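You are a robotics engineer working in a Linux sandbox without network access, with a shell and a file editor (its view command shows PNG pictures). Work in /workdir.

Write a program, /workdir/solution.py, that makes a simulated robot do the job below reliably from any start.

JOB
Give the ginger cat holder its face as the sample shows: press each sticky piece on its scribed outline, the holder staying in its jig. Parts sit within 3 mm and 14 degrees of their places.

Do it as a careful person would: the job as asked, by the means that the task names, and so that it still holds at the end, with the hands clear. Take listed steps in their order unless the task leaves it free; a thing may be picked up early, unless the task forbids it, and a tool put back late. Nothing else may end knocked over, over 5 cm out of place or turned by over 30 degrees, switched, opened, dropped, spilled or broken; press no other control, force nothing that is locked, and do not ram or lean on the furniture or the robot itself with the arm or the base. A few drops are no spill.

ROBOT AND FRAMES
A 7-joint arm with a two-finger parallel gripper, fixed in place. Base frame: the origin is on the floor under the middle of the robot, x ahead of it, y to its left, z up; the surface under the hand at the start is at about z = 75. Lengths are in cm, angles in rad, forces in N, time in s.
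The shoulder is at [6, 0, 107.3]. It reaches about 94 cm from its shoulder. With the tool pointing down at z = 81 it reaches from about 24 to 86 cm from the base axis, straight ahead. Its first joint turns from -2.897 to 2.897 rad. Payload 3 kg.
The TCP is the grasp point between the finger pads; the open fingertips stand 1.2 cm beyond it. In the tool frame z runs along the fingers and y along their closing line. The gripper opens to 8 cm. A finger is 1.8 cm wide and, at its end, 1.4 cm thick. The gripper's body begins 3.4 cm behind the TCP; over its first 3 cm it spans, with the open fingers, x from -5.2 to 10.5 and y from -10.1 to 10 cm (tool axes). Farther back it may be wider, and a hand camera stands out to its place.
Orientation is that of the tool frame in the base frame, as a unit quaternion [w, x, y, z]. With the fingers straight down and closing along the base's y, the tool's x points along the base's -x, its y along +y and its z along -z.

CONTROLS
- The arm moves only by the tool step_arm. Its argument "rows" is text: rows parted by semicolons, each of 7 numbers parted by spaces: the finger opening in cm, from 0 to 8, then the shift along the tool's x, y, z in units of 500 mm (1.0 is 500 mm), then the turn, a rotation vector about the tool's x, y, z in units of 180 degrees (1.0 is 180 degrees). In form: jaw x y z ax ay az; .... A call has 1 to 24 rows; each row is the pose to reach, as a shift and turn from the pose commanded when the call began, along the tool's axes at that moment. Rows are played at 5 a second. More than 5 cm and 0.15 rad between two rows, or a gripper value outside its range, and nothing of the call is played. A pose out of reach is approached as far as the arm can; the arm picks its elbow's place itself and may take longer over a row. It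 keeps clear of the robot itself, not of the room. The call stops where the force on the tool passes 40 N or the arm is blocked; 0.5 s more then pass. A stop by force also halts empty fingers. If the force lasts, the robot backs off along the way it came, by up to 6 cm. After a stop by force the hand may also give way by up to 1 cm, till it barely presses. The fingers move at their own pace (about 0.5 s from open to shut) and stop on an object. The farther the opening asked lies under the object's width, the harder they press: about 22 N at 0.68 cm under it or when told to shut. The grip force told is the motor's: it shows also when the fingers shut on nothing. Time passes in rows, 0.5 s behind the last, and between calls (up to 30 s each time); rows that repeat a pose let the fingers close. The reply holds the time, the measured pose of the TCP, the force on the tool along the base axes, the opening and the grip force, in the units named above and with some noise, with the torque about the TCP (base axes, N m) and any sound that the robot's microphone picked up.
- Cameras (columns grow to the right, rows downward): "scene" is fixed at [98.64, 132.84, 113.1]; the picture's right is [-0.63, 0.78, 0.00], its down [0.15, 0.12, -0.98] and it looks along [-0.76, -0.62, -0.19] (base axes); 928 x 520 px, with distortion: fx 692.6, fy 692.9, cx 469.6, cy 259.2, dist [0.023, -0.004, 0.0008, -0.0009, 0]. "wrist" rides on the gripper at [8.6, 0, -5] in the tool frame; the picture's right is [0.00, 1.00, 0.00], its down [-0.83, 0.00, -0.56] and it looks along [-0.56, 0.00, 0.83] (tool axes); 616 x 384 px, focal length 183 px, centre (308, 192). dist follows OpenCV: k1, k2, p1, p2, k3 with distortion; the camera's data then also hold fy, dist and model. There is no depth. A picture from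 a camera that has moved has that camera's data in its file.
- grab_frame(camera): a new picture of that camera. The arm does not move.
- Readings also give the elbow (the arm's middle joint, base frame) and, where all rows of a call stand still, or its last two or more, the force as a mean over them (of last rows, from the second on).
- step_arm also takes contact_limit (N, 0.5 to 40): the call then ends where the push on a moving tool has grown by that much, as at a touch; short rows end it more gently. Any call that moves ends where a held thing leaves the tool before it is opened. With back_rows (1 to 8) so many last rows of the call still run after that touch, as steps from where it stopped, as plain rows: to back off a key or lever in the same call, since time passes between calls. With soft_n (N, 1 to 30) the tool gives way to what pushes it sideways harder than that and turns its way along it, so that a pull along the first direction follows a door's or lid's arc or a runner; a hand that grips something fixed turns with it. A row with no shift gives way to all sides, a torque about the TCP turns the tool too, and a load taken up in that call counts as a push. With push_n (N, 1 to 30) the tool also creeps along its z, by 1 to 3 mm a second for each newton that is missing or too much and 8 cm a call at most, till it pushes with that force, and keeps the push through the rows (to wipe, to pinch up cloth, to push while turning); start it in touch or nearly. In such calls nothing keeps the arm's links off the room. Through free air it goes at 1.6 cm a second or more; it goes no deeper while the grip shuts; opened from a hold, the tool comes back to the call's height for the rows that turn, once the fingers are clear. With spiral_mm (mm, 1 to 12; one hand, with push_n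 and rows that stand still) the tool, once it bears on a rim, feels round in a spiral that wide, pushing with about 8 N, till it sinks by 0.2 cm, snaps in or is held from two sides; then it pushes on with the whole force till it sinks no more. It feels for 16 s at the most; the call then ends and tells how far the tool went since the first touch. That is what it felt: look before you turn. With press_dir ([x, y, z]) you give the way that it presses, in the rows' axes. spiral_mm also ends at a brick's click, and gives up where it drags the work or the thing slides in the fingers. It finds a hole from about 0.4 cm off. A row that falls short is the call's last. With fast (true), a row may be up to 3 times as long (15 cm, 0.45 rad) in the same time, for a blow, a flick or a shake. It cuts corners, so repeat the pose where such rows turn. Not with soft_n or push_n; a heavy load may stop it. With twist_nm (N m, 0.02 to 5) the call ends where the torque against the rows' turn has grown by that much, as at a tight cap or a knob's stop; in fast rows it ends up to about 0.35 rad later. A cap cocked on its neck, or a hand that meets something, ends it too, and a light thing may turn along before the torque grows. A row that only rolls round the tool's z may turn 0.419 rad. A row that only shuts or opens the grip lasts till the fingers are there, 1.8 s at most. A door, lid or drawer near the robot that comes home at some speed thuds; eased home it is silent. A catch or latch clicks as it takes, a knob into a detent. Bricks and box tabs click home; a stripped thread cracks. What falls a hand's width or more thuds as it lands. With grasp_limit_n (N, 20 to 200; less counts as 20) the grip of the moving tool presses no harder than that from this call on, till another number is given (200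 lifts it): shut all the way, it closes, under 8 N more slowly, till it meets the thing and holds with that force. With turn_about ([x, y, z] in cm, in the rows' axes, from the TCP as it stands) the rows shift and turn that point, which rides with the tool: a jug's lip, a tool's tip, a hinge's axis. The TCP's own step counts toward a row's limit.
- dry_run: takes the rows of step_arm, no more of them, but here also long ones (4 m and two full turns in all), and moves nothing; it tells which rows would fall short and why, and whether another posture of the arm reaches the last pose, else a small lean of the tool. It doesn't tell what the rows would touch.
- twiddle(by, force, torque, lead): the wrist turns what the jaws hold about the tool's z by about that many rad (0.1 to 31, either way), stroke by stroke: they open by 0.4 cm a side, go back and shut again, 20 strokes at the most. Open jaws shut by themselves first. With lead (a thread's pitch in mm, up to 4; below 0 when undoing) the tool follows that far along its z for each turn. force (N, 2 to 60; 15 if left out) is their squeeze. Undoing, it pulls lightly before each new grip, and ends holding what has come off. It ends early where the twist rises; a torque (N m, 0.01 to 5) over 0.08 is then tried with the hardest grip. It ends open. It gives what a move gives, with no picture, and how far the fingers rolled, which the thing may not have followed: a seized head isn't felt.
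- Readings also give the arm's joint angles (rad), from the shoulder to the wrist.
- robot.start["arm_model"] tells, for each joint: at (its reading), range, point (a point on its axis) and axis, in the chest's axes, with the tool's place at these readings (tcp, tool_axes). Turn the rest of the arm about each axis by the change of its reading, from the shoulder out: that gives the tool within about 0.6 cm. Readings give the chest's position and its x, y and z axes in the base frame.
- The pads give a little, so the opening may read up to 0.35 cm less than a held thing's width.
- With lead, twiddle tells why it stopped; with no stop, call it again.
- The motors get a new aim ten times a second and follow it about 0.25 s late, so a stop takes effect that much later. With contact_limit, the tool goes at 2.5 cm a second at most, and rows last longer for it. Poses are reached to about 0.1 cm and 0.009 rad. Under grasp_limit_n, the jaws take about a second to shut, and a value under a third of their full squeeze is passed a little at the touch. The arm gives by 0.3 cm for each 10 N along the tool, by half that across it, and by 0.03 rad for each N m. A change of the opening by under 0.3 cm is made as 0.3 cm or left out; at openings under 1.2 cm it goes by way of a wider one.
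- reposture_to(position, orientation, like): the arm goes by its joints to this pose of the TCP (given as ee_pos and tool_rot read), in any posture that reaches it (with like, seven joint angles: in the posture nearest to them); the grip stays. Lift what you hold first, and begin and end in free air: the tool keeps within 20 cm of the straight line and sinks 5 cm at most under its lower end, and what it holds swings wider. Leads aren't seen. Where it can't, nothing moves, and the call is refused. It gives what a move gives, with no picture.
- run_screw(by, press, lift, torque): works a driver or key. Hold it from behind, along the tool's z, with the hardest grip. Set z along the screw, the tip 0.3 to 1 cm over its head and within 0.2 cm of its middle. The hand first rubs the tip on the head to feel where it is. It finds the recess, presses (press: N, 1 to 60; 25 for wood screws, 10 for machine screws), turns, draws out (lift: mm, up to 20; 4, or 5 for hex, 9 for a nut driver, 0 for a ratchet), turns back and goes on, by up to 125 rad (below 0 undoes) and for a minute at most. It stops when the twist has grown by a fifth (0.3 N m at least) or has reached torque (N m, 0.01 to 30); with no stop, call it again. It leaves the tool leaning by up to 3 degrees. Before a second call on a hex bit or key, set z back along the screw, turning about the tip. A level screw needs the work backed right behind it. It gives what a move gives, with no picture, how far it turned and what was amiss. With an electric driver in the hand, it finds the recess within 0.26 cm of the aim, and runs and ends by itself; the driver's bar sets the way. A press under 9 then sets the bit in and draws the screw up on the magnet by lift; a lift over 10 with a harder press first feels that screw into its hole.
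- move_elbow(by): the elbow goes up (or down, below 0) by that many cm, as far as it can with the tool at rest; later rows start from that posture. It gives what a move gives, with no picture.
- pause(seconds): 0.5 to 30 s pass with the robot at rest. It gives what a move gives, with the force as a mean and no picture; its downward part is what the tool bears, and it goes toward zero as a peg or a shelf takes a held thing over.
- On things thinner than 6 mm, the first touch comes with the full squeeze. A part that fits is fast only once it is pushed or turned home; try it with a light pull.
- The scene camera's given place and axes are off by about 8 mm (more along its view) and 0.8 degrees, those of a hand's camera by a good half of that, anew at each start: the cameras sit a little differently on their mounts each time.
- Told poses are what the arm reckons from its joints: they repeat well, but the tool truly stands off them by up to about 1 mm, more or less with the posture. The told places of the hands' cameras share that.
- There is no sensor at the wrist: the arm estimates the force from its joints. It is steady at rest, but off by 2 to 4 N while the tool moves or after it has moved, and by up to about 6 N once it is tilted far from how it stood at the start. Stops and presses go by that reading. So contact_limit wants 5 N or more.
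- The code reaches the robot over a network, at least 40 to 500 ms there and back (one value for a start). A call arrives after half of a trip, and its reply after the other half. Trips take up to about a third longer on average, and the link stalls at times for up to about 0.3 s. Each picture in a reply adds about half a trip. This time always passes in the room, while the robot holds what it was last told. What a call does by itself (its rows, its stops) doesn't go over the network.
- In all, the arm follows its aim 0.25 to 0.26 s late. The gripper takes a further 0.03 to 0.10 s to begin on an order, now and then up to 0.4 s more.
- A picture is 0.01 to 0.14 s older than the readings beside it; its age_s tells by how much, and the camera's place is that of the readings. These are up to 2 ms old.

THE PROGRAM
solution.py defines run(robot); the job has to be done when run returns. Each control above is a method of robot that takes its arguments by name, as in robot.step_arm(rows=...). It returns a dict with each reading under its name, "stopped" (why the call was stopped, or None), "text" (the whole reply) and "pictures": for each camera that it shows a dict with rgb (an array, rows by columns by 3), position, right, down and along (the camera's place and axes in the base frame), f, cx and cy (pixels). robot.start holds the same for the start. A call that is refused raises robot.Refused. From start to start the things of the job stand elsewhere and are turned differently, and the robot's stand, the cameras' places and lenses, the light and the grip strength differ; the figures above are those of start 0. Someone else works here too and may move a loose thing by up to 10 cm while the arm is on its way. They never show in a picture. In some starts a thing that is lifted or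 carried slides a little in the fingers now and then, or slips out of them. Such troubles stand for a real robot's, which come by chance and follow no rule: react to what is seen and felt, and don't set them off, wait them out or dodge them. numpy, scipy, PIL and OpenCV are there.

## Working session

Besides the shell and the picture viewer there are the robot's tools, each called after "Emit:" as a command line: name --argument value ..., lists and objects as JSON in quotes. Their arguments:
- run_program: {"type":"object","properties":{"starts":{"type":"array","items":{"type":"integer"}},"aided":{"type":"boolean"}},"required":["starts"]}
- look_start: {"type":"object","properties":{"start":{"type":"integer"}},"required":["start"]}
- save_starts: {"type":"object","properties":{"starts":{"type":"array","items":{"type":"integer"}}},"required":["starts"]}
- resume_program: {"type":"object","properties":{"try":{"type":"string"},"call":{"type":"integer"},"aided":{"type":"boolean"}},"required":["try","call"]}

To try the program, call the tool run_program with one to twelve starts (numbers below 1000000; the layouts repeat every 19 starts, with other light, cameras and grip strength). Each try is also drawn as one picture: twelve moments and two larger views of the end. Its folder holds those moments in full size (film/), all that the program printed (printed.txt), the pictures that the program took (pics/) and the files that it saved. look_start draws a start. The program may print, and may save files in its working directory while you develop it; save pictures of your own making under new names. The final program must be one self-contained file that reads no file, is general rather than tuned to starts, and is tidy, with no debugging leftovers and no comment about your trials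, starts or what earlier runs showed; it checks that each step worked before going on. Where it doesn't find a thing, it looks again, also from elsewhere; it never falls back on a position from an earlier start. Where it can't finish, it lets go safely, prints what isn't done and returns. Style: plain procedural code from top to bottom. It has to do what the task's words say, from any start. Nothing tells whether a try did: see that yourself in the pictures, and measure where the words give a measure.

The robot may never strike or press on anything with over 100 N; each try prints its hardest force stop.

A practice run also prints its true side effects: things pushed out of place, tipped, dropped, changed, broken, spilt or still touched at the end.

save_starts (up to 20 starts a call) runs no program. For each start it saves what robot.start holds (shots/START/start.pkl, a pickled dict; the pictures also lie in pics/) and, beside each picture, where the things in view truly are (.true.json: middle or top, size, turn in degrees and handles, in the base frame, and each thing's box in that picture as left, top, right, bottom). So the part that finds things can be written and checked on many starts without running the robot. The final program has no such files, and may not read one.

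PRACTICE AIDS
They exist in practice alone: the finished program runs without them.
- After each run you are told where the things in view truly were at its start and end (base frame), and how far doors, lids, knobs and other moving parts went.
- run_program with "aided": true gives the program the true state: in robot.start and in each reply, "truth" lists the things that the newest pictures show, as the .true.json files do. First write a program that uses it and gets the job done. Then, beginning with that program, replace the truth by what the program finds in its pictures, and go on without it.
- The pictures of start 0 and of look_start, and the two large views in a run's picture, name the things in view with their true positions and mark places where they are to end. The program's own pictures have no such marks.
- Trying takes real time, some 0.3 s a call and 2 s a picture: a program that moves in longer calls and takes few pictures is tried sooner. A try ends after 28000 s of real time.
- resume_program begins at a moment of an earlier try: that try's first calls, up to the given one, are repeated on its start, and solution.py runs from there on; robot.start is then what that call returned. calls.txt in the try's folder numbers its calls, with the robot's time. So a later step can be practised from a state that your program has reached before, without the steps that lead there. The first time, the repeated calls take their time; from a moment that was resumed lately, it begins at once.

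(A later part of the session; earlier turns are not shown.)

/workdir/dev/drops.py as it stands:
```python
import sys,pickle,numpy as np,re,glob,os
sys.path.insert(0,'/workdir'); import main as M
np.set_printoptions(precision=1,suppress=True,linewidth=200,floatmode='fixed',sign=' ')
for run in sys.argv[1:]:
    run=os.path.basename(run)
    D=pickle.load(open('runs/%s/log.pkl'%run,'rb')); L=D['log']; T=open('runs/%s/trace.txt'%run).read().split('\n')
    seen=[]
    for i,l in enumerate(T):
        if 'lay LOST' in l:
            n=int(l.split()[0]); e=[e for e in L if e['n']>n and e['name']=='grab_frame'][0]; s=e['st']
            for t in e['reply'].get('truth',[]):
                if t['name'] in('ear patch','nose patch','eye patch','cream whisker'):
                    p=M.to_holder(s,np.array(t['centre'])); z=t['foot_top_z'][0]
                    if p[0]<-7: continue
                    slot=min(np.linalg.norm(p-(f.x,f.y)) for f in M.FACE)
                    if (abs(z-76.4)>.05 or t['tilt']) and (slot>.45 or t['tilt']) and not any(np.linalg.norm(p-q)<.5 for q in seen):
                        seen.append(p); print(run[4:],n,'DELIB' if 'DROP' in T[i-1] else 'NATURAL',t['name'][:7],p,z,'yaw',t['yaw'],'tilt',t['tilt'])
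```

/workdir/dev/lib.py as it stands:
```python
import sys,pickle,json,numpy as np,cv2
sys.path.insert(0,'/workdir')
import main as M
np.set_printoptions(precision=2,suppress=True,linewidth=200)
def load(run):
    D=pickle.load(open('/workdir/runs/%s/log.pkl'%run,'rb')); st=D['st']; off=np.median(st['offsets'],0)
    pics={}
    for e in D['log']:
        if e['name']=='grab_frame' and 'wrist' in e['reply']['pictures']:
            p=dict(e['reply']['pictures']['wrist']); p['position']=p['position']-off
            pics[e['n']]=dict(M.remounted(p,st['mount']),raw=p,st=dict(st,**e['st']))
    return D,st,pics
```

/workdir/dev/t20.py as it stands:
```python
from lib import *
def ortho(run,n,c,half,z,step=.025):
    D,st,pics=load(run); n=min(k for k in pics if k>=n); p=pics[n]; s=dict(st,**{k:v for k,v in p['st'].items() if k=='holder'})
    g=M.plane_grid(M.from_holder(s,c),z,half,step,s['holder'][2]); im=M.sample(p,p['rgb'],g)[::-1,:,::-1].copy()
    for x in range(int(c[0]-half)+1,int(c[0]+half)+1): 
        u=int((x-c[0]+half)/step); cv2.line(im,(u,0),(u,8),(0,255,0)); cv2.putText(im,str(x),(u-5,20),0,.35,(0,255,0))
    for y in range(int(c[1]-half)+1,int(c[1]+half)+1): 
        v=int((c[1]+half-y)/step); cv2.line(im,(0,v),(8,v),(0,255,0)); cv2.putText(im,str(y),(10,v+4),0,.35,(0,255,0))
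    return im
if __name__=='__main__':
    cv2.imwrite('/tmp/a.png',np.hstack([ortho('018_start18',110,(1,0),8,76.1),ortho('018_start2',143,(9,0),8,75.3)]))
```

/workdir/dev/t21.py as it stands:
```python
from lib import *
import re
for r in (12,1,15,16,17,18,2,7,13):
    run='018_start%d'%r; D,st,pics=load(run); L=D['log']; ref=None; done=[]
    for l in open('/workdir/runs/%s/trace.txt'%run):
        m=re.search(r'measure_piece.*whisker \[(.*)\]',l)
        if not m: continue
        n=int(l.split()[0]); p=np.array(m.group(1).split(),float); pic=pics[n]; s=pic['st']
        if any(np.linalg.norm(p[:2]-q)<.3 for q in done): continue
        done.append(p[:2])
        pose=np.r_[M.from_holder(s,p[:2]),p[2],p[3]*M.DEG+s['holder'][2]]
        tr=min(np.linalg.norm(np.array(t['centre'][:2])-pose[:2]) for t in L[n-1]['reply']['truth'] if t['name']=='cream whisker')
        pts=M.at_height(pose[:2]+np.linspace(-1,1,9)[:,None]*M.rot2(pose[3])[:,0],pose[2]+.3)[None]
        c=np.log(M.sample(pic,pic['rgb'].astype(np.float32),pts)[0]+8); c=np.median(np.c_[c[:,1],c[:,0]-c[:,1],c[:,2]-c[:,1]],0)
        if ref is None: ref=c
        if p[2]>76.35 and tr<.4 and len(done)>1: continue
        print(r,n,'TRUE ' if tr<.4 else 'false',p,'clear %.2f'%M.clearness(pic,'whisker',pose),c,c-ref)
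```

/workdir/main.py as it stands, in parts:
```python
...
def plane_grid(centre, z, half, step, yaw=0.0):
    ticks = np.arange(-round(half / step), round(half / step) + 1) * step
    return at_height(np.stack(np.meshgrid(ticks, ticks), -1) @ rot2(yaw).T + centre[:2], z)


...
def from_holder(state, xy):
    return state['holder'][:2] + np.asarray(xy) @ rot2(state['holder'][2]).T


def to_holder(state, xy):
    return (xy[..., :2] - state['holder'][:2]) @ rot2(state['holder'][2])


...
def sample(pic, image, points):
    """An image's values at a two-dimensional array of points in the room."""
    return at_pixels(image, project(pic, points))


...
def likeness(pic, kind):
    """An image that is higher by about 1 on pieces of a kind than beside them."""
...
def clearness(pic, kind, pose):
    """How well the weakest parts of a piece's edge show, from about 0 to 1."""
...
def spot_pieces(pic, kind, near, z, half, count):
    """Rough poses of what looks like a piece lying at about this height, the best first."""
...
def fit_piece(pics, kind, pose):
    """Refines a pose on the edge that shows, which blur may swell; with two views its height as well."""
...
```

```bash
cd /workdir && python3 dev/drops.py runs/020_*; python3 dev/fails.py 020_start{12,15,17,18,1,2,9,10} | grep -v " ok " | sed -E 's/ +/ /g' | cut -c1-220
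```

```text
start1 85 DELIB cream w [ 8.4 -1.8] 75.0 yaw 128.0 tilt 0
start1 126 DELIB nose pa [ 3.6  0.7] 76.2 yaw 0.0 tilt 0
start1 161 DELIB ear pat [ 8.2  1.6] 75.0 yaw -158.0 tilt 180
start10 85 DELIB cream w [14.8 -2.7] 75.6 yaw 102.0 tilt 0
start10 134 DELIB nose pa [ 10.5   1.9] 75.0 yaw 94.0 tilt 90
start10 315 DELIB cream w [10.0 -2.9] 75.0 yaw 85.0 tilt 180
start12 31 DELIB ear pat [ 9.9  1.9] 75.0 yaw -22.0 tilt 0
start12 89 DELIB eye pat [-0.2  1.7] 76.2 yaw -2.0 tilt 0
start12 142 DELIB cream w [11.1 -1.0] 75.6 yaw 111.0 tilt 0
start12 183 DELIB nose pa [ 1.4 -0.4] 76.2 yaw -1.0 tilt 0
start12 386 DELIB cream w [14.0 -1.3] 75.6 yaw 51.0 tilt 0
start15 52 DELIB eye pat [-0.3  1.7] 76.2 yaw 0.0 tilt 0
start15 104 DELIB cream w [12.4 -0.2] 75.6 yaw 98.0 tilt 0
start15 134 DELIB nose pa [ 8.8  1.0] 75.0 yaw 134.0 tilt 180
start16 31 DELIB ear pat [ 9.7  4.3] 75.0 yaw 2.0 tilt 0
start16 72 DELIB eye pat [ 7.1  4.0] 75.0 yaw -9.0 tilt 0
start16 122 DELIB cream w [ 2.0 -1.1] 76.2 yaw 149.0 tilt 0
start16 158 DELIB nose pa [ 2.8  0.2] 76.2 yaw -1.0 tilt 0
start16 249 DELIB cream w [16.9 -0.9] 75.6 yaw 62.0 tilt 0
start17 31 DELIB ear pat [ 0.8  3.6] 75.7 yaw 16.0 tilt 16
start17 81 DELIB cream w [ 0.5 -2.4] 76.2 yaw 171.0 tilt 0
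start17 115 DELIB cream w [ 0.9 -1.3] 76.2 yaw 152.0 tilt 0
start17 159 DELIB nose pa [ 1.6 -0.4] 76.2 yaw 0.0 tilt 0
start18 67 DELIB cream w [ 7.1 -0.7] 75.0 yaw 60.0 tilt 180
start18 115 DELIB nose pa [ 1.5 -0.3] 76.2 yaw 0.0 tilt 0
start18 149 DELIB ear pat [ 16.1   4.9] 75.6 yaw 3.0 tilt 0
start18 198 DELIB cream w [13.8 -2.3] 75.6 yaw -165.0 tilt 180
start2 31 DELIB ear pat [ 17.4   3.9] 75.6 yaw -4.0 tilt 0
start2 91 DELIB cream w [ 7.8 -1.9] 75.0 yaw 25.0 tilt 0
start2 144 DELIB nose pa [ 11.6   6.1] 75.6 yaw -4.0 tilt 0
start2 175 DELIB ear pat [ 8.5  4.3] 75.0 yaw 107.0 tilt 180
start2 356 DELIB cream w [ 5.0 -1.4] 76.2 yaw 19.0 tilt 0
start7 67 DELIB cream w [ 2.0 -1.6] 76.2 yaw 111.0 tilt 0
start7 101 DELIB cream w [ 8.1  0.2] 75.0 yaw 116.0 tilt 0
start7 179 DELIB eye pat [ 2.2  0.9] 76.2 yaw -44.0 tilt 0
start7 232 DELIB cream w [ 9.9 -1.4] 75.6 yaw -6.0 tilt 0
start9 31 DELIB ear pat [-2.2  3.7] 75.6 yaw -28.0 tilt 21
start9 78 NATURAL ear pat [ 7.2  3.8] 75.0 yaw -36.0 tilt 0
start9 119 DELIB eye pat [ 0.0  2.1] 76.2 yaw -45.0 tilt 0
start9 153 DELIB cream w [ 7.2  0.3] 75.0 yaw -107.0 tilt 0
start9 164 NATURAL cream w [13.3 -0.9] 75.6 yaw 53.0 tilt 0
start9 460 DELIB eye pat [ 14.4   7.7] 75.6 yaw -45.0 tilt 0
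start9 460 DELIB ear pat [-1.7  4.0] 75.8 yaw -29.0 tilt 0
start9 460 DELIB cream w [-2.6 -1.4] 76.2 yaw 129.0 tilt 0
===== 020_start12
41 FAIL ear pat [ 9.84 1.73 75.05 -22.44] true [ 9.85 1.87 75.00 -22.00 0.00] (([30. , 0. , 0.6, 0. ]), 0, True) 77.32/2.38 75.79/2.38 75.62S/2.09 77.70/2.09
47 FAIL ear pat [ 9.85 1.72 75.05 -22.19] true [ 9.85 1.87 75.00 -22.00 0.00] (([30. , 0. , 0.6, 0. ]), 0, True) 77.26/2.09 75.86/2.09 75.60S/2.09 77.72/2.09
53 FAIL ear pat [ 9.85 1.73 75.05 -22.41] true [ 9.85 1.87 75.00 -22.00 0.00] (([0. , 0. , 0.3, 0. ]), 0, True) 77.25/1.98 75.85/1.98 75.61S/1.98 77.71/1.98
63 FAIL ear pat [ 9.85 1.73 75.05 -22.00] true [ 9.85 1.88 75.00 -22.00 0.00] (([0. , 0. , 0.3, 0. ]), 0, True) 77.24/1.98 75.78/1.98 75.60S/1.98 77.72/1.98
398 FAIL cream w [ 14.00 -1.28 75.82 -128.79] true [14.02 -1.30 75.60 51.00 0.00] (([120.01, 0. , 0.88, 0. ]), 0, True) 77.26/3.10 76.65/3.10 75.62S/3.10 75.62/1.98 75.63/3.10 77.68/3.10
410 FAIL eye pat [ 2.96 3.21 76.25 -148.04] true [ 1.78 0.62 76.20 -1.00 0.00] (([ 0. , 0. , -0.85, 0. ]), 0, False) 77.26/0.97 76.74/0.97 76.25S/0.97 76.26/0.00 76.26/1.01 77.70/1.01
418 FAIL eye pat [ 3.42 3.50 76.25 -147.29] true [ 1.78 0.65 76.20 0.00 0.00] (([180.01, 20. , -1.05, 0. ]), 3.141592653589793, False) 77.24/1.01 76.73/1.01 76.26S/1.01 76.26/0.00 76.26/1.01 77.74/1.01
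430 FAIL eye pat [ 3.40 3.52 76.25 -147.05] true [ 1.74 0.64 76.20 0.00 0.00] (([ 0. , 0. , -0.85, 0. ]), 0, False) 77.29/1.01 76.76/1.01 76.28S/1.01 76.28/0.00 76.28/1.01 77.73/1.01
438 FAIL eye pat [ 3.36 3.49 76.25 -147.13] true [ 1.72 0.68 76.20 0.00 0.00] (([60. , 0. , 0.88, 0. ]), 0, True) 77.20/2.92 76.73/2.92 76.25S/2.92 76.25/2.02 76.25/2.92 77.71/2.92
444 FAIL eye pat [ 0.04 3.20 75.75 179.14] true [ 1.75 0.76 76.20 0.00 0.00] (([180.01, 0. , -0.85, 0. ]), 3.141592653589793, False) 77.31/0.94 76.53/0.94 76.25S/0.94 77.77/0.94
450 FAIL eye pat [ 0.03 3.19 75.75 -179.64] true [ 1.74 0.69 76.20 0.00 0.00] (([180.01, 0. , 2.15, 0. ]), 0, False) 77.20/0.86 76.56/0.86 76.25S/0.86 77.72/0.86
===== 020_start15
===== 020_start17
333 FAIL ear pat [ 0.92 3.65 75.79 12.34] true [ 0.90 3.64 75.70 17.00 16.00] (([0. , 0. , 0.88, 0. ]), 0, False) 77.12/1.86 76.64/1.86 76.23S/1.86 77.76/1.86
339 FAIL ear pat [ 0.94 3.72 75.79 9.81] true [ 0.93 3.64 75.70 15.00 15.00] (([225.02, 0. , 0. , 0. ]), 0, False) 77.20/2.09 76.62/2.09 76.23S/2.05 77.76/2.09
345 FAIL ear pat [ 0.95 3.73 75.79 10.22] true [ 0.89 3.63 75.70 15.00 15.00] (([315.02, 0. , 0.3 , 0. ]), 0, False) 77.19/2.01 76.59/2.01 76.23S/2.01 77.71/2.01
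351 FAIL ear pat [ 0.93 3.73 75.79 10.16] true [ 0.90 3.66 75.70 15.00 15.00] (([330.02, 0. , 1.15, 0. ]), 0, False) 77.24/2.01 76.60/2.01 76.23S/2.05 77.66/2.01
===== 020_start18
315 FAIL cream w [ 6.96 -3.21 75.49 0.02] true [ 7.07 -3.22 74.90 -180.00 90.00] (([0. , 0. , 1.45, 0. ]), 0, False) 77.17/0.93 76.37/0.93 75.26S/0.93 75.27/0.21 75.26/0.82 77.68/0.82
===== 020_start1
===== 020_start2
380 FAIL eye pat [ 3.47 3.53 76.24 -147.03] true [ 1.78 0.78 76.20 0.00 0.00] (([ 0. , 0. , -0.85, 0. ]), 0, False) 77.29/0.97 76.65/0.97 76.23S/0.97 76.23/0.00 76.24/1.00 77.73/1.00
388 FAIL eye pat [ 3.45 3.51 76.24 -148.48] true [ 1.80 0.89 76.20 0.00 0.00] (([180.01, 0. , 0. , 0. ]), 0, True) 77.23/1.00 76.72/1.00 76.22S/1.00 76.22/0.00 76.22/1.00 77.71/1.00
396 FAIL eye pat [ 3.40 3.47 76.24 -147.06] true [ 1.83 0.79 76.20 0.00 0.00] (([60. , 0. , 0.88, 0. ]), 0, True) 77.28/2.90 76.68/2.90 76.23S/2.90 76.24/2.00 76.22/2.90 77.68/2.90
408 FAIL eye pat [ 3.42 3.51 76.24 -147.71] true [ 1.78 0.83 76.20 0.00 0.00] (([ 0. , 0. , -0.85, 0. ]), 0, False) 77.24/0.95 76.66/0.95 76.21S/0.95 76.23/0.00 76.22/1.00 77.75/1.00
438 FAIL eye pat [ 0.10 3.11 75.73 178.56] true [ 1.84 0.83 76.20 2.00 0.00] (([180.01, 0. , -0.85, 0. ]), 3.141592653589793, False) 77.23/1.00 76.52/1.00 76.48S/1.00 77.70/1.00
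444 FAIL eye pat [ 0.09 3.20 75.73 178.56] true [ 1.84 0.80 76.20 2.00 0.00] (([180.01, 0. , 1.75, 0. ]), 0, False) 77.28/1.00 76.55/1.00 76.50S/1.00 77.67/1.00
474 FAIL eye pat [ 0.10 3.13 75.78 179.67] true [ 1.85 0.79 76.20 2.00 0.00] (([180.01, 0. , 0.6 , 0. ]), 0, False) 77.24/1.00 76.52/1.00 76.22S/1.00 77.70/1.00
484 FAIL eye pat [ 0.10 3.15 75.78 178.54] true [ 1.87 0.79 76.20 2.00 0.00] (([60. , 0. , 0.88, 0. ]), 0, False) 77.22/2.90 76.60/2.90 76.51S/2.90 77.64/2.90
===== 020_start9
43 FAIL ear pat [-2.10 3.57 76.02 13.79] true [ -2.17 3.73 75.60 -28.00 21.00] (([225.02, 0. , 0. , 0. ]), 0, True) 77.28/2.02 76.76/2.02 76.24S/2.02 76.24/1.34 76.24/2.02 77.70/2.02
51 FAIL ear pat [-2.00 3.64 76.02 19.51] true [ -1.97 3.83 75.60 -23.00 19.00] (([ 0. , 20. , 0.35, 0. ]), 0, False) 77.30/1.82 76.85/1.82 76.22S/1.82 76.24/1.12 76.24/1.82 77.71/1.82
59 FAIL ear pat [-1.93 3.64 76.02 15.92] true [ -2.03 3.83 75.60 -26.00 17.00] (([225.02, 0. , 0. , 0. ]), 0, True) 77.29/2.04 76.85/2.04 76.22S/2.04 76.20/1.26 76.21/2.04 77.78/2.04
71 FAIL ear pat [-1.70 3.67 76.02 15.19] true [ -1.82 3.90 75.80 -30.00 0.00] (([225.02, 0. , 0. , 0. ]), 0, True) 77.27/1.99 76.82/1.99 76.19S/1.99 76.19/1.29 76.19/1.99 77.77/1.99
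211 FAIL cream w [ -2.81 -1.29 76.26 -11.71] true [ -2.80 -1.29 76.20 123.00 0.00] (([ 0. , 20. , -0.85, 0. ]), 0, False) 77.28/0.90 76.67/0.90 76.40S/0.90 76.40/0.00 76.32/0.98 77.76/1.01
217 FAIL cream w [ -2.81 -1.29 76.26 -11.71] true [ -2.80 -1.29 76.20 123.00 0.00] (([ 0. , 20. , -0.85, 0. ]), 0, False) 77.76/1.01 82.99/1.01 77.28/1.01 76.72/1.01 76.47S/1.01 77.69/1.01
224 FAIL cream w [ -2.81 -1.29 76.26 -11.71] true [ -2.80 -1.29 76.20 123.00 0.00] (([0. , 0. , 2.6, 0. ]), 0, True) 83.02/1.01 77.25/1.01 76.74/1.01 76.74/1.01 76.50S/1.01 77.70/1.01
232 FAIL cream w [ -2.81 -1.29 76.26 -11.71] true [ -2.80 -1.29 76.20 123.00 0.00] (([ 0. , 20. , -0.85, 0. ]), 0, False) 83.02/1.01 77.25/1.01 76.76/1.01 76.48S/1.01 77.68/1.01
238 FAIL cream w [ -2.81 -1.29 76.26 -11.71] true [ -2.80 -1.29 76.20 123.00 0.00] (([0. , 0. , 2.6, 0. ]), 0, True) 77.68/1.01 83.01/1.01 77.26/1.01 76.70/1.01 76.51S/0.98 77.69/1.01
244 FAIL cream w [ -2.81 -1.29 76.26 -11.71] true [ -2.80 -1.29 76.20 123.00 0.00] (([ 0. , 20. , -1.05, 0. ]), 0, False) 77.69/1.01 83.07/1.01 77.26/1.01 76.72/1.01 76.45S/1.01 77.66/1.01
250 FAIL cream w [ -2.81 -1.29 76.26 -11.71] true [ -2.80 -1.29 76.20 123.00 0.00] (([ 0. , 20. , 0.35, 0. ]), 0, False) 77.66/1.01 83.08/1.01 77.25/1.01 76.74/1.01 76.52S/1.01 77.74/1.01
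258 FAIL cream w [ -2.81 -1.29 76.26 -11.71] true [ -2.80 -1.29 76.20 123.00 0.00] (([0. , 0. , 2.6, 0. ]), 0, True) 83.06/1.01 77.23/1.01 76.76/1.01 76.53S/1.01 77.73/1.01
264 FAIL cream w [ -2.81 -1.29 76.26 -11.71] true [ -2.80 -1.29 76.20 123.00 0.00] (([ 0. , 20. , -1.05, 0. ]), 0, False) 77.73/1.01 83.05/1.01 77.18/1.01 76.71/1.01 76.47S/1.01 77.74/1.01
270 FAIL cream w [ -2.81 -1.29 76.26 -11.71] true [ -2.80 -1.29 76.20 123.00 0.00] (([ 0. , 20. , 0.35, 0. ]), 0, False) 77.74/1.01 83.01/1.01 77.28/1.01 76.71/1.01 76.53S/1.01 77.67/1.01
276 FAIL cream w [ -2.81 -1.29 76.26 -11.71] true [ -2.80 -1.29 76.20 123.00 0.00] (([0. , 0. , 2.6, 0. ]), 0, True) 77.67/1.01 83.13/1.01 77.20/1.01 76.76/1.01 76.52S/1.01 77.71/1.01
284 FAIL cream w [ -2.81 -1.29 76.26 -11.71] true [ -2.80 -1.29 76.20 123.00 0.00] (([ 0. , 20. , -0.85, 0. ]), 0, False) 83.03/1.01 77.23/1.01 76.72/1.01 76.47S/1.01 77.69/1.01
290 FAIL cream w [ -2.81 -1.29 76.26 -11.71] true [ -2.80 -1.29 76.20 123.00 0.00] (([0. , 0. , 2.6, 0. ]), 0, True) 77.69/1.01 82.99/1.01 77.31/1.01 76.66/1.01 76.51S/1.01 77.70/1.01
296 FAIL cream w [ -2.81 -1.29 76.26 -11.71] true [ -2.80 -1.29 76.20 123.00 0.00] (([ 0. , 20. , -0.85, 0. ]), 0, False) 77.70/1.01 83.10/1.01 77.29/1.01 76.67/1.01 76.47S/1.01 77.67/1.01
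302 FAIL cream w [ -2.81 -1.29 76.26 -11.71] true [ -2.80 -1.29 76.20 123.00 0.00] (([ 0. , 20. , 0.35, 0. ]), 0, False) 77.67/1.01 83.09/1.01 77.28/1.01 76.64/1.01 76.51S/1.01 77.70/1.01
514 FAIL cream w [ 7.12 0.49 75.14 -61.58] true [ 7.10 0.53 75.00 -107.00 0.00] (([60. , 0. , 0.88, 0. ]), 0, True) 77.24/3.11 75.95/3.11 75.01S/3.11 75.01/1.99 75.01/3.11 77.72/3.11
519 FAIL cream w [ 7.37 0.37 75.14 -40.55] true [ 7.32 0.46 75.00 -87.00 0.00] (([0. , 0. , 1.15, 0. ]), 3.141592653589793, False) 77.24/1.09 76.11S/1.09 77.72/1.09
525 FAIL cream w [ 7.35 0.38 75.14 -40.90] true [ 7.32 0.46 75.00 -87.00 0.00] (([0. , 0. , 1.45, 0. ]), 3.141592653589793, False) 77.24/1.09 75.97/1.09 75.79S/1.09 77.71/1.09
531 FAIL cream w [ 7.33 0.39 75.14 -40.54] true [ 7.32 0.46 75.00 -87.00 0.00] (([60. , 0. , 0.88, 0. ]), 0, False) 77.15/3.11 76.00/3.11 75.77S/3.08 77.76/3.11
===== 020_start10
97 FAIL cream w [ 14.79 -2.67 75.72 -78.22] true [ 14.78 -2.66 75.60 102.00 0.00] (([60. , 0. , 0.88, 0. ]), 0, True) 77.26/3.09 76.54/3.09 75.60S/3.09 75.59/1.98 75.59/3.09 77.73/3.09
```

```bash
cd /workdir && cat > dev/track.py <<'E'
import sys,pickle,numpy as np
sys.path.insert(0,'/workdir'); import main as M
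np.set_printoptions(precision=1,suppress=True,linewidth=220,floatmode='fixed')
L=pickle.load(open('runs/%s/log.pkl'%sys.argv[1],'rb'))['log']; last=None
for e in L:
    if e['name']=='grab_frame' and int(sys.argv[3])<=e['n']<=int(sys.argv[4]) and 'holder' in e['st']:
        P=sorted((*M.to_holder(e['st'],np.array(t['centre'])).round(1),t['foot_top_z'][0],t['tilt']) for t in e['reply']['truth'] if t['name']==sys.argv[2])
        P=[p for p in P if p[0]>-8]; s=' '.join('(%.1f %.1f %.1f t%d)'%p for p in P)
        if s!=last: print(e['n'],s)
        last=s
E
grep -n -E "DROP|pick|LOST|as_laid" runs/020_start18/trace.txt | cut -c1-120 | head -50; python3 dev/track.py 020_start18 'cream whisker' 60 330 | awk 'NR%2==0' | cut -c1-150 | head -50
```

```text
5: 28  41.7 pick [ 0.   20.    0.35  0.03] gap 1.29
6: 35  50.0 piece_as_laid [-0.03  0.03] 0 H[ 7.2  60.93  0.26]
11: 46  70.2 pick [-15.     0.     0.89  -0.01] gap 1.18
12: 53  79.1 piece_as_laid [0.04 0.05] 0 H[ 7.23 60.82 -0.19]
17: 64  97.3 pick [ 0.    0.    0.87 -0.02] gap 0.34
18: 67 DROP lower left whisker row 4 hand [ 4.41 -1.83]
19: 67 101.6 lay LOST
23: 76 112.2 pick [0.   0.   0.88 0.  ] gap 0.34
24: 83 121.5 piece_as_laid [0.08 0.06] 0 H[ 7.27 60.87 -0.17]
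30: 94 140.6 pick [ 0.   20.   -1.02  0.01] gap 0.34
31:101 149.3 piece_as_laid [0.02 0.01] -2 H[ 7.23 60.88 -0.3 ]
36:112 169.5 pick [0.   0.   0.87 0.06] gap 0.91
37:115 DROP nose row 6 hand [-0.02 -1.43]
38:115 174.0 lay LOST
43:128 192.6 pick [ 0.    0.    0.84 -0.01] gap 0.93
44:135 199.5 piece_as_laid [0.05 0.08] 1 H[ 7.28 60.85  0.59]
49:146 219.7 pick [ 0.    0.    0.86 -0.04] gap 1.29
50:149 DROP right ear row 0 hand [12.39  4.29]
51:149 223.1 lay LOST
56:159 240.4 pick [0.   0.   0.85 0.  ] gap 1.29
57:166 248.5 piece_as_laid [0.13 0.05] -0 H[ 7.25 60.85  0.59]
62:177 268.5 pick [15.    0.    0.89  0.02] gap 1.20
63:184 276.4 piece_as_laid [0.06 0.07] -1 H[ 7.23 60.85  0.54]
68:195 295.8 pick [ 0.    0.    0.91 -0.03] gap 0.34
69:198 DROP lower right whisker row 4 hand [ 9.  -1.9]
70:198 300.2 lay LOST
75:208 316.6 pick [0.   0.   2.17 0.  ] gap 0.34
76:215 324.5 piece_as_laid [0.05 0.01] 0 H[ 7.18 60.8   0.47]
112:315 469.1 pick None gap 0.82
69 (7.1 -0.7 75.0 t180) (16.5 -0.3 76.4 t0) (20.1 0.1 76.4 t0) (23.5 0.5 76.4 t0)
83 (-2.6 -2.8 76.2 t0) (7.0 -0.7 75.0 t180) (19.9 0.1 76.4 t0) (23.5 0.5 76.4 t0)
91 (-2.7 -2.8 76.2 t0) (7.1 -0.7 75.0 t180) (20.0 0.1 76.4 t0) (23.6 0.6 76.4 t0)
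101 (-3.0 -1.1 76.2 t0) (-2.8 -2.8 76.2 t0) (7.0 -0.7 75.0 t180) (23.5 0.5 76.4 t0)
109 (-2.9 -1.1 76.2 t0) (-2.7 -2.7 76.2 t0) (7.0 -0.7 75.0 t180) (23.5 0.5 76.4 t0)
128 (-2.9 -1.2 76.2 t0) (-2.7 -2.8 76.2 t0) (7.0 -0.8 75.0 t180) (23.5 0.5 76.4 t0)
135 (-2.9 -1.1 76.2 t0) (-2.7 -2.8 76.2 t0) (7.0 -0.8 75.0 t180) (23.5 0.2 76.4 t0)
143 (-2.8 -1.1 76.2 t0) (-2.7 -2.7 76.2 t0) (7.1 -0.8 75.0 t180) (23.6 0.2 76.4 t0)
162 (-2.8 -1.1 76.2 t0) (-2.7 -2.7 76.2 t0) (7.1 -0.8 75.0 t180) (23.6 0.4 76.4 t0)
172 (-2.9 -1.1 76.2 t0) (-2.7 -2.7 76.2 t0) (7.0 -0.8 75.0 t180) (23.6 0.4 76.4 t0)
180 (-2.8 -1.1 76.2 t0) (-2.6 -2.7 76.2 t0) (7.1 -0.8 75.0 t180) (23.5 0.4 76.4 t0)
190 (-2.9 -1.1 76.2 t0) (-2.8 -2.7 76.2 t0) (7.1 -0.8 75.0 t180) (23.5 0.4 76.4 t0)
200 (-2.9 -1.1 76.2 t0) (-2.7 -2.7 76.2 t0) (7.1 -0.8 75.0 t180) (13.8 -2.3 75.6 t180)
215 (-2.9 -1.1 76.2 t0) (-2.7 -2.7 76.2 t0) (2.9 -2.8 76.2 t180) (7.1 -0.7 75.0 t180)
223 (-2.8 -1.1 76.2 t0) (-2.6 -2.7 76.2 t0) (7.1 -3.2 74.9 t90) (7.2 -0.7 75.0 t180)
227 (-2.8 -1.1 76.2 t0) (-2.6 -2.7 76.2 t0) (7.1 -3.2 74.9 t90) (7.2 -0.7 75.0 t180)
291 (-2.8 -1.1 76.2 t0) (-2.6 -2.7 76.2 t0) (7.1 -3.2 74.9 t90) (7.2 -0.7 75.0 t180)
319 (-2.8 -1.1 76.2 t0) (-2.6 -2.7 76.2 t0) (14.5 -1.6 77.3 t105) (15.8 -4.0 76.8 t97)
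323 (-2.8 -1.1 76.2 t0) (-2.6 -2.7 76.2 t0) (14.0 3.5 82.4 t86) (23.0 5.0 82.4 t103)
327 (-2.8 -1.1 76.2 t0) (-2.6 -2.7 76.2 t0) (12.6 8.0 82.4 t91) (21.4 9.3 82.5 t104)
```

```bash
cd /workdir && python3 dev/fails.py 020_start{12,15,16,17,18,7,1,2,9,10} | grep "ok  " | grep "cream w" | sed -E 's/ +/ /g' | grep -v " 76.4[0-9] " | cut -c1-200; sed -n '/^14[0-9]/,/^217/p' runs/020_start9/trace.txt | cut -c1-170
```

```text
152 ok cream w [ 11.20 -1.03 75.74 -68.25] true [ 11.15 -1.00 75.60 111.00 0.00] (([ 0. , 0. , -1.05, 0. ]), 0, True) 77.20/1.01 76.55/1.01 75.61S/1.01 75.61/0.32
482 ok cream w [ 14.10 -1.70 75.49 -19.93] true [ 14.11 -1.69 75.60 -19.00 0.00] (([0. , 0. , 0.6, 0. ]), 0, True) 77.26/1.08 76.29/1.08 75.61S/1.12 75.61/0.32
136 ok cream w [ 2.00 -1.11 76.27 -31.03] true [ 2.03 -1.12 76.20 149.00 0.00] (([ 0. , 20. , -0.85, 0. ]), 0, False) 76.81/0.92 76.69/0.92 76.28S/0.92 76.28/0.36 76.93/0.36
260 ok cream w [ 16.86 -0.94 75.79 -116.63] true [16.95 -0.92 75.60 62.00 0.00] (([180.01, 0. , -1.05, 0. ]), 3.141592653589793, False) 78.73/1.05 77.27/1.05 76.64/1.05 75.61S/1.05 75.61/0.36
94 ok cream w [ 0.42 -2.42 76.23 -9.37] true [ 0.45 -2.37 76.20 171.00 0.00] (([0. , 0. , 0.88, 0. ]), 0, False) 77.15/0.99 76.71/0.99 76.25S/0.99 76.25/0.34 76.93/0.34
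128 ok cream w [ 0.83 -1.27 76.23 -27.91] true [ 0.86 -1.29 76.20 152.00 0.00] (([0. , 0. , 0.88, 0. ]), 0, True) 77.18/0.84 76.69/0.84 76.23S/0.84 76.25/0.34 76.95/0.34
208 ok cream w [13.79 -2.31 75.52 14.48] true [ 13.81 -2.35 75.60 -165.00 180.00] (([0. , 0. , 2.15, 0. ]), 0, False) 77.14/1.03 76.38/1.03 75.55S/1.03 75.57/0.34
80 ok cream w [ 2.05 -1.52 76.27 -24.28] true [ 1.97 -1.62 76.20 111.00 0.00] (([0. , 0. , 0.88, 0. ]), 0, False) 77.29/0.86 76.65/0.86 76.26S/0.86 76.26/0.34 77.02/0.34
111 ok cream w [ 8.09 0.21 75.19 -18.72] true [ 8.06 0.18 75.00 116.00 0.00] (([0. , 0. , 0.88, 0. ]), 0, True) 77.21/1.08 76.04/1.08 75.05S/1.08 75.05/0.34
242 ok cream w [ 9.96 -1.37 75.60 38.84] true [ 9.90 -1.40 75.60 -6.00 0.00] (([ 0. , 0. , -0.85, 0. ]), 0, False) 77.19/1.00 76.39/1.00 75.60S/1.00 75.60/0.34
95 ok cream w [ 8.40 -1.69 75.10 -51.70] true [ 8.36 -1.77 75.00 128.00 0.00] (([0. , 0. , 1.45, 0. ]), 0, True) 77.23/1.09 75.93/1.09 75.04S/1.06 75.04/0.36
101 ok cream w [ 7.88 -1.95 75.10 24.27] true [ 7.81 -1.91 75.00 25.00 0.00] (([0. , 0. , 0.88, 0. ]), 0, False) 77.16/1.00 75.93/1.00 74.99S/1.00 74.99/0.35
175 ok cream w [ 13.27 -0.85 75.81 -82.46] true [13.25 -0.86 75.60 53.00 0.00] (([180.01, 0. , -1.05, 0. ]), 0, False) 78.73/1.01 77.24/1.01 76.64/1.01 75.58S/1.01 75.60/0.34
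103 ok cream w [ 14.90 -2.50 75.72 -57.25] true [ 14.88 -2.46 75.60 123.00 0.00] (([75.01, 0. , 0.6 , 0. ]), 0, True) 77.30/3.27 76.47/3.27 75.61S/3.27 75.62/2.64
143 268.2 press [ 0.93 -0.49 19.27] 
143 268.2 mount_piece left eye True lim 0.67
147 274.3 measure_piece lower left whisker [ 11.01  -0.65  76.46 -90.67]
147 274.3 next_piece 0:0.31 1:0.19
150 280.1 pick [ 0.    0.    0.83 -0.06] gap 0.34
153 DROP lower left whisker row 4 hand [ 4.06 -1.71]
153 285.2 lay LOST
157 290.2 search_pieces (7 -1) ear:[-1.6  3.7 76. ] nose:[14.7  9.4 76.4] eye:[18.3  9.4 76.5] whisker:[14.6 -0.8 76.6] [18.2 -0.8 76.6] [21.8 -0.8 76.6]
159 293.2 measure_piece lower left whisker [ 14.56  -0.7   76.46 -90.81]
159 293.2 next_piece 0:0.31 1:0.19
162 299.0 pick [ 0.    0.    0.86 -0.03] gap 0.34
STOP 164 stopped in row 3: the held thing left the tool; the commanded pose is now the measured one
164 301.7 lay LOST
168 306.1 search_pieces (14 -1) ear:[-1.6  3.7 76. ] nose:[14.7  9.4 76.4] eye:[18.3  9.4 76.5] whisker:[18.2 -0.8 76.6] [21.8 -0.8 76.6] [13.3 -0.8 75.8] [ 7.1  0.3 75.1
170 308.9 measure_piece lower left whisker [ 13.27  -0.85  75.81 -82.46]
170 308.9 next_piece 0:0.31 1:0.19
170 308.9 plan_transfer (array([180.01,   0.  ,  -1.05,   0.  ]), 0, False)
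175 323.9 pick [180.01   0.    -1.02   0.  ] gap 0.34
183 342.0 piece_as_laid [0.06 0.01] 1 H[ 41.1   45.13 -44.53]
189 359.6 press [ 0.2  -0.04 19.24] 
189 359.6 mount_piece lower left whisker True lim 0.67
193 366.7 measure_piece upper left whisker [ 18.11  -0.72  76.46 -90.92]
193 366.7 next_piece 0:0.30 1:0.19 2:0.26
196 372.8 pick [ 0.   20.   -0.89  0.04] gap 0.34
199 DROP upper left whisker row 10 hand [-4.28 -1.04]
199 379.4 lay LOST
203 385.4 search_pieces (-1 -1) ear:[-1.6  3.8 76. ] nose:[14.7  9.5 76.4] eye:[18.3  9.4 76.5] whisker:[21.8 -0.8 76.6] [ 7.1  0.4 75.1] [-2.8 -1.3 76.4]
205 388.0 measure_piece upper left whisker [ -2.81  -1.29  76.26 -11.71]
205 388.0 next_piece 0:0.30 1:0.19 2:0.26
205 388.0 plan_transfer (array([ 0.  , 20.  , -0.85,  0.  ]), 0, False)
211 401.1 pick None gap 1.01
213 404.8 plan_transfer (array([ 0.  , 20.  , -0.85,  0.  ]), 0, False)
217 414.8 pick None gap 1.01
```

```bash
cd /workdir && cat dev/mkstate.py; ls dev; cat dev/exp8.py 2>/dev/null | head -40; sed -n 1,14p runs/020_start12/trace.txt | cut -c1-150; grep -E "^3[5-9][0-9]" runs/020_start2/trace.txt | cut -c1-200 | head
```

```text
import sys,pickle,base64,zlib,numpy as np
run,n=sys.argv[1],int(sys.argv[2])
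D=pickle.load(open('/workdir/runs/%s/log.pkl'%run,'rb')); st=dict(D['st'])
st.update([e for e in D['log'] if e['n']==n+1][0]['st']); st['pattern']=st['pattern'].astype(np.float32); st['loose']={k:[] for k in st['loose']}; st['missed']=[]
print('import base64,zlib\n_ST = _pickle.loads(zlib.decompress(base64.b64decode(%r)))'%base64.b64encode(zlib.compress(pickle.dumps(st))))
base.py
cal.py
calls.py
col.py
crop.py
drops.py
exp1.py
exp2.py
exp3.py
exp4.py
exp5.py
exp6.py
exp7.py
exp8.py
exp9.py
fails.py
geo.py
lib.py
main_v1.py
main_v2.py
mkset.py
mkstate.py
moved.py
shapefit.py
show.py
survey.py
t10.py
t11.py
t12.py
t13.py
t14.py
t15.py
t16.py
t17.py
t2.py
t20.py
t21.py
t3.py
t4.py
t5.py
t6.py
t7.py
t8.py
t9.py
track.py
vis.py
wall.py
wall2.py
wrap.py
def _experiment(robot):
    state = dict(_ST, done=FACE[:5]); note(state, robot.step_arm(rows='0.8 0 0 0 0 0 0'))
    slot = FACE[5]
    def seen():
        pic = look(robot, state); track_holder(state, pic)
        p = piece_near(pic, slot.kind, place_of(state, slot), .9)
        return p, state['holder'].copy()
    yaw = state['holder'][2] + slot.yaw
    view = hand_with(at_height(place_of(state, slot)[:2] + rot2(yaw) @ [-2.5, 0], state['top'] + 4), EDGE, yaw)
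    view = hand_with(at_height(place_of(state, slot)[:2], state['top'] + 3), EDGE * [0, 0, 1], yaw)
    travel(robot, state, view); piece, H = seen()
    for jaw, side, F in ((0, 0, 16), (.25, .82, 16), (0, 0, 9), (.25, .82, 9)) * 3:
        t0 = _time.time()
        touch = hand_with(at_height(piece[:2] - rot2(yaw) @ [0, side], state['top'] + THICK), EDGE * [0, 0, 1], yaw)
        set_jaw(robot, state, 1.2)
        travel(robot, state, touch + .5 * UP, jaw=jaw, step=1, rest=2); idle = state['force']; g = state['gap']
        move(robot, state, touch + .1 * UP, step=.2, rest=0); h0 = state['hand']
        push = .057 * F * (UP + .3 * np.append(rot2(bearing(touch))[:, 0], [0, 0, 0]))
        move(robot, state, touch, touch - push, step=.15, rest=5); f = state['force'] - idle; h1 = state['hand']; w = _LOG[-1]['wall']
        move(robot, state, state['hand'] + push, state['hand'] + push + 1 * UP, step=.5); travel(robot, state, view)
        p, H2 = seen()
        print('jaw', jaw, g, 'F', f, 'hand', (h1 - h0)[:2], 'holder', (H2 - H) * [1, 1, 57], 'piece', (p - piece)[[0, 1, 3]] * [1, 1, 57], 'wall %.0f %.0f' % (w, _time.time() - t0))
        piece, H = p, H2
 13  16.6 calibrate True m[-0.04  0.33 -0.74 -0.05  0.18  0.14] H[17.25 55.95 -0.18] top 76.20 dev 0.01
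 19  25.4 calibrate True m[ 0.    0.36 -0.78 -0.03  0.09 -0.09] H[17.25 55.94 -0.04] top 76.25 dev 0.01
 23  31.1 search_pieces (15 0) ear:[19.1  4.5 76.5] [14.3  4.6 76.4] nose:[16.2  9.3 76.4] eye:[12.6  9.3 76.4] [19.8  9.2 76.5] whisker:[12.4 -0.9 76
 25  35.3 measure_piece left ear [19.09  4.44 76.45 -0.86]
 28  39.7 pick [ 0.   20.    0.35  0.09] gap 1.30
STOP 30 stopped in row 5: the held thing left the tool; the commanded pose is now the measured one
 31 DROP left ear row 7 hand [9.25 3.83]
 31  43.2 lay LOST
 35  48.4 search_pieces (12 4) ear:[14.3  4.6 76.4] [ 9.9  1.8 75. ] nose:[16.2  9.3 76.4] eye:[12.6  9.3 76.4] [19.8  9.2 76.5] whisker:[12.4 -0.9 76
 37  51.8 measure_piece left ear [  9.84   1.73  75.05 -22.44]
 37  51.8 plan_transfer (array([30. ,  0. ,  0.6,  0. ]), 0, True)
 41  58.6 pick None gap 2.09
 43  60.4 measure_piece left ear [  9.85   1.72  75.05 -22.19]
 43  60.4 plan_transfer (array([30. ,  0. ,  0.6,  0. ]), 0, True)
350 613.9 measure_piece upper right whisker [ 22.6   -1.83  76.44 -94.75]
350 613.9 next_piece 0:0.52 1:0.13 2:0.18 3:0.58 4:0.24 6:0.44 7:0.33
353 619.5 pick [ 0.    0.   -0.89 -0.06] gap 0.35
356 DROP lower right whisker row 8 hand [ 4.75 -0.93]
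356 625.4 lay LOST
360 631.2 search_pieces (8 -1) ear: nose: eye: whisker:[-0.1  3.3 75.7] [ 3.5  3.7 76.1] [-2.  -3.  76.8] [ 6.  -1.  75.3] [ 6.   0.8 75.3] [ 2.8  3.1 76.2] [-3.8 -0.9 75.5] [ 5.1 -1.3 76.1]
362 634.2 measure_piece upper right whisker None
364 636.2 measure_piece upper right whisker None
366 638.3 measure_piece upper right whisker None
368 640.2 measure_piece upper right whisker [  -2.77   -2.77   76.24 -166.26]
```

```bash
cd /workdir && grep -E "^(3[6-9]|4[0-5])[0-9]" runs/020_start2/trace.txt | grep -E "measure|search" | cut -c1-200 | head -24; cd dev; cat > t22.py <<'E'
from t20 import *
D,st,pics=load('020_start2'); n=min(k for k in pics if k>=362); p=pics[n]; s=p['st']
near=np.r_[M.from_holder(s,(5.1,-1.3)),s['top'],.3]
for q in M.spot_pieces(p,'whisker',near,near[2],1,3):
    f=M.fit_piece([p],'whisker',q); print(M.to_holder(s,q),q[3]*57,M.to_holder(s,f),f[3]*57,M.clearness(p,'whisker',f))
a=ortho('020_start2',362,(3,0),5,76.5,.02); g=M.plane_grid(M.from_holder(s,(3,0)),76.5,5,.02,s['holder'][2]); b=M.sample(p,M.likeness(p,'whisker'),g)[::-1]
b=np.clip((b-b.max()+4)*63,0,255).astype(np.uint8); cv2.imwrite('/tmp/a.png',np.hstack([a,cv2.cvtColor(b,cv2.COLOR_GRAY2BGR)]))
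E
python3 t22.py
```

```text
360 631.2 search_pieces (8 -1) ear: nose: eye: whisker:[-0.1  3.3 75.7] [ 3.5  3.7 76.1] [-2.  -3.  76.8] [ 6.  -1.  75.3] [ 6.   0.8 75.3] [ 2.8  3.1 76.2] [-3.8 -0.9 75.5] [ 5.1 -1.3 76.1]
362 634.2 measure_piece upper right whisker None
364 636.2 measure_piece upper right whisker None
366 638.3 measure_piece upper right whisker None
368 640.2 measure_piece upper right whisker [  -2.77   -2.77   76.24 -166.26]
370 642.2 measure_piece upper right whisker None
372 644.2 measure_piece upper right whisker None
374 646.2 measure_piece upper right whisker [   3.47    3.53   76.24 -147.03]
382 661.6 measure_piece upper right whisker [   3.45    3.51   76.24 -148.48]
390 680.6 measure_piece upper right whisker [   3.4     3.47   76.24 -147.06]
402 703.0 measure_piece upper right whisker [   3.42    3.51   76.24 -147.71]
410 718.5 measure_piece upper right whisker [ -2.87  -1.02  76.24 171.97]
414 723.2 search_pieces (15 0) ear: nose: eye: whisker:[ 4.9 -1.4 76.3]
416 727.0 measure_piece upper right whisker None
420 731.6 search_pieces (15 11) ear: nose: eye: whisker:[ 5.  -1.4 76.4] [ 3.6  3.5 76.3]
422 735.2 measure_piece upper right whisker None
426 739.9 search_pieces (15 -11) ear: nose: eye: whisker:[ 5.  -1.4 76.3]
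428 744.0 measure_piece upper right whisker None
432 748.9 search_pieces (3 0) ear: nose: eye: whisker:[ 0.   3.2 75.7] [ 3.3  3.4 76.4]
434 752.5 measure_piece upper right whisker [  0.1    3.11  75.73 178.56]
440 766.2 measure_piece upper right whisker [  0.09   3.2   75.73 178.56]
446 779.7 measure_piece upper right whisker None
450 784.5 search_pieces (15 0) ear: nose: eye: whisker:[ 4.9 -1.4 76.3]
452 788.4 measure_piece upper right whisker None
[ 5.4 -1.4] 82.07410807503334 [ 5.46 -1.39] 88.48270753956461 0.08739572
[ 5.5 -0.3] 82.07410807503334 [ 5.47 -0.44] 88.48287002047917 -0.75967306
[ 4.4 -1.6] 0.0 [ 4.22 -1.58] -0.2140896668894697 -0.86897486
```

View /tmp/a.png

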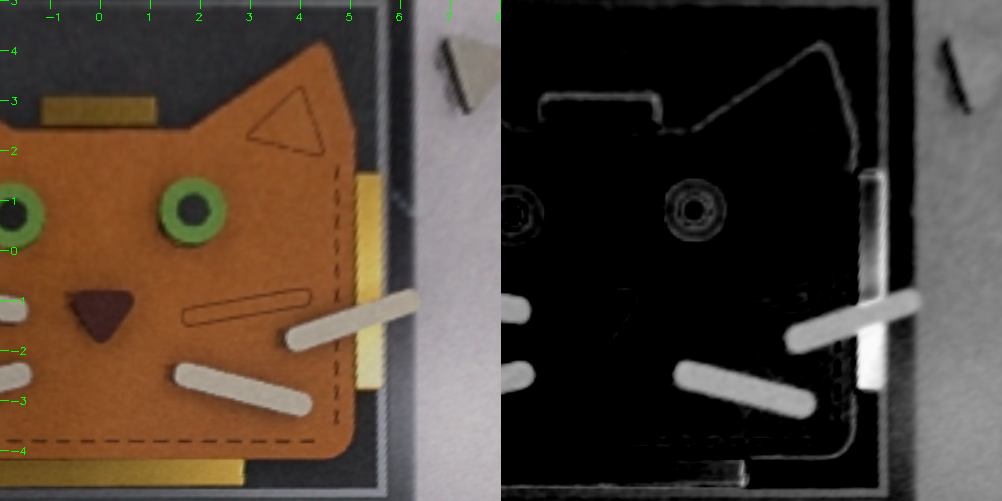

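```bash
cd /workdir/dev && sed -i "s/for r in (12,1,15,16,17,18,2,7,13):/for r in (12,1,15,16,17,18,2,7,9,10):/; s/018_start/020_start/" t21.py && python3 t21.py | sed -E 's/ +/ /g' | awk '{print}' | grep -v "\[0. 0. 0.\]" | sed -E 's/clear ([-0-9.]+) \[[^]]*\]/\1/' | sort -k3,3 -s | cut -c1-90
```

```text
12 148 TRUE [ 11.2 -1.03 75.74 -68.25] 1.00 [ 0.09 -0. -0. ]
12 392 TRUE [ 14. -1.28 75.82 -128.79] 0.71 [-0.48 0.03 -0.08]
12 478 TRUE [ 14.1 -1.7 75.49 -19.93] 0.80 [ 0.06 -0. -0.01]
1 91 TRUE [ 8.4 -1.69 75.1 -51.7 ] 0.85 [-0.01 -0. 0. ]
16 128 TRUE [ 2. -1.11 76.27 -31.03] 1.00 [-0.08 0.01 0.01]
16 234 TRUE [ 2.77 -2.93 76.27 -14.06] 1.00 [-0.04 0.01 -0. ]
16 255 TRUE [ 16.86 -0.94 75.79 -116.63] 1.00 [-0.02 0.01 0. ]
17 87 TRUE [ 0.42 -2.42 76.23 -9.37] 1.00 [ 0.11 0. -0.01]
17 121 TRUE [ 0.83 -1.27 76.23 -27.91] 1.00 [-0. 0. -0.01]
18 204 TRUE [13.79 -2.31 75.52 14.48] 0.76 [-0.1 -0.01 0.04]
18 309 TRUE [ 6.96 -3.21 75.49 0.02] 0.83 [ 0.16 -0.01 0.01]
2 97 TRUE [ 7.88 -1.95 75.1 24.27] 0.88 [-0.03 -0. -0.01]
2 368 TRUE [ -2.77 -2.77 76.24 -166.26] 1.00 [-0.05 0.01 -0. ]
2 410 TRUE [ -2.87 -1.02 76.24 171.97] 1.00 [-0.14 0.01 -0.01]
7 73 TRUE [ 2.05 -1.52 76.27 -24.28] 1.00 [ 0.1 0. -0. ]
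7 107 TRUE [ 8.09 0.21 75.19 -18.72] 0.94 [ 0.05 0. -0. ]
7 238 TRUE [ 9.96 -1.37 75.6 38.84] 0.96 [0.09 0. 0. ]
9 170 TRUE [ 13.27 -0.85 75.81 -82.46] 1.00 [-0.04 -0. -0. ]
9 205 TRUE [ -2.81 -1.29 76.26 -11.71] 1.00 [-0.12 0.01 -0.02]
9 508 TRUE [ 7.12 0.49 75.14 -61.58] 0.82 [-0.09 0.01 -0.01]
10 91 TRUE [ 14.79 -2.67 75.72 -78.22] 1.00 [-0.03 -0. -0. ]
12 404 false [ 2.96 3.21 76.25 -148.04] 0.27 [-1.06 0.36 -0.27]
12 412 false [ 3.42 3.5 76.25 -147.29] 0.43 [-0.84 0.36 -0.29]
12 440 false [ 0.04 3.2 75.75 179.14] 0.84 [-0.92 0.17 -0.37]
2 374 false [ 3.47 3.53 76.24 -147.03] 0.39 [-0.75 0.36 -0.28]
2 434 false [ 0.1 3.11 75.73 178.56] 0.49 [-0.79 0.18 -0.48]
```

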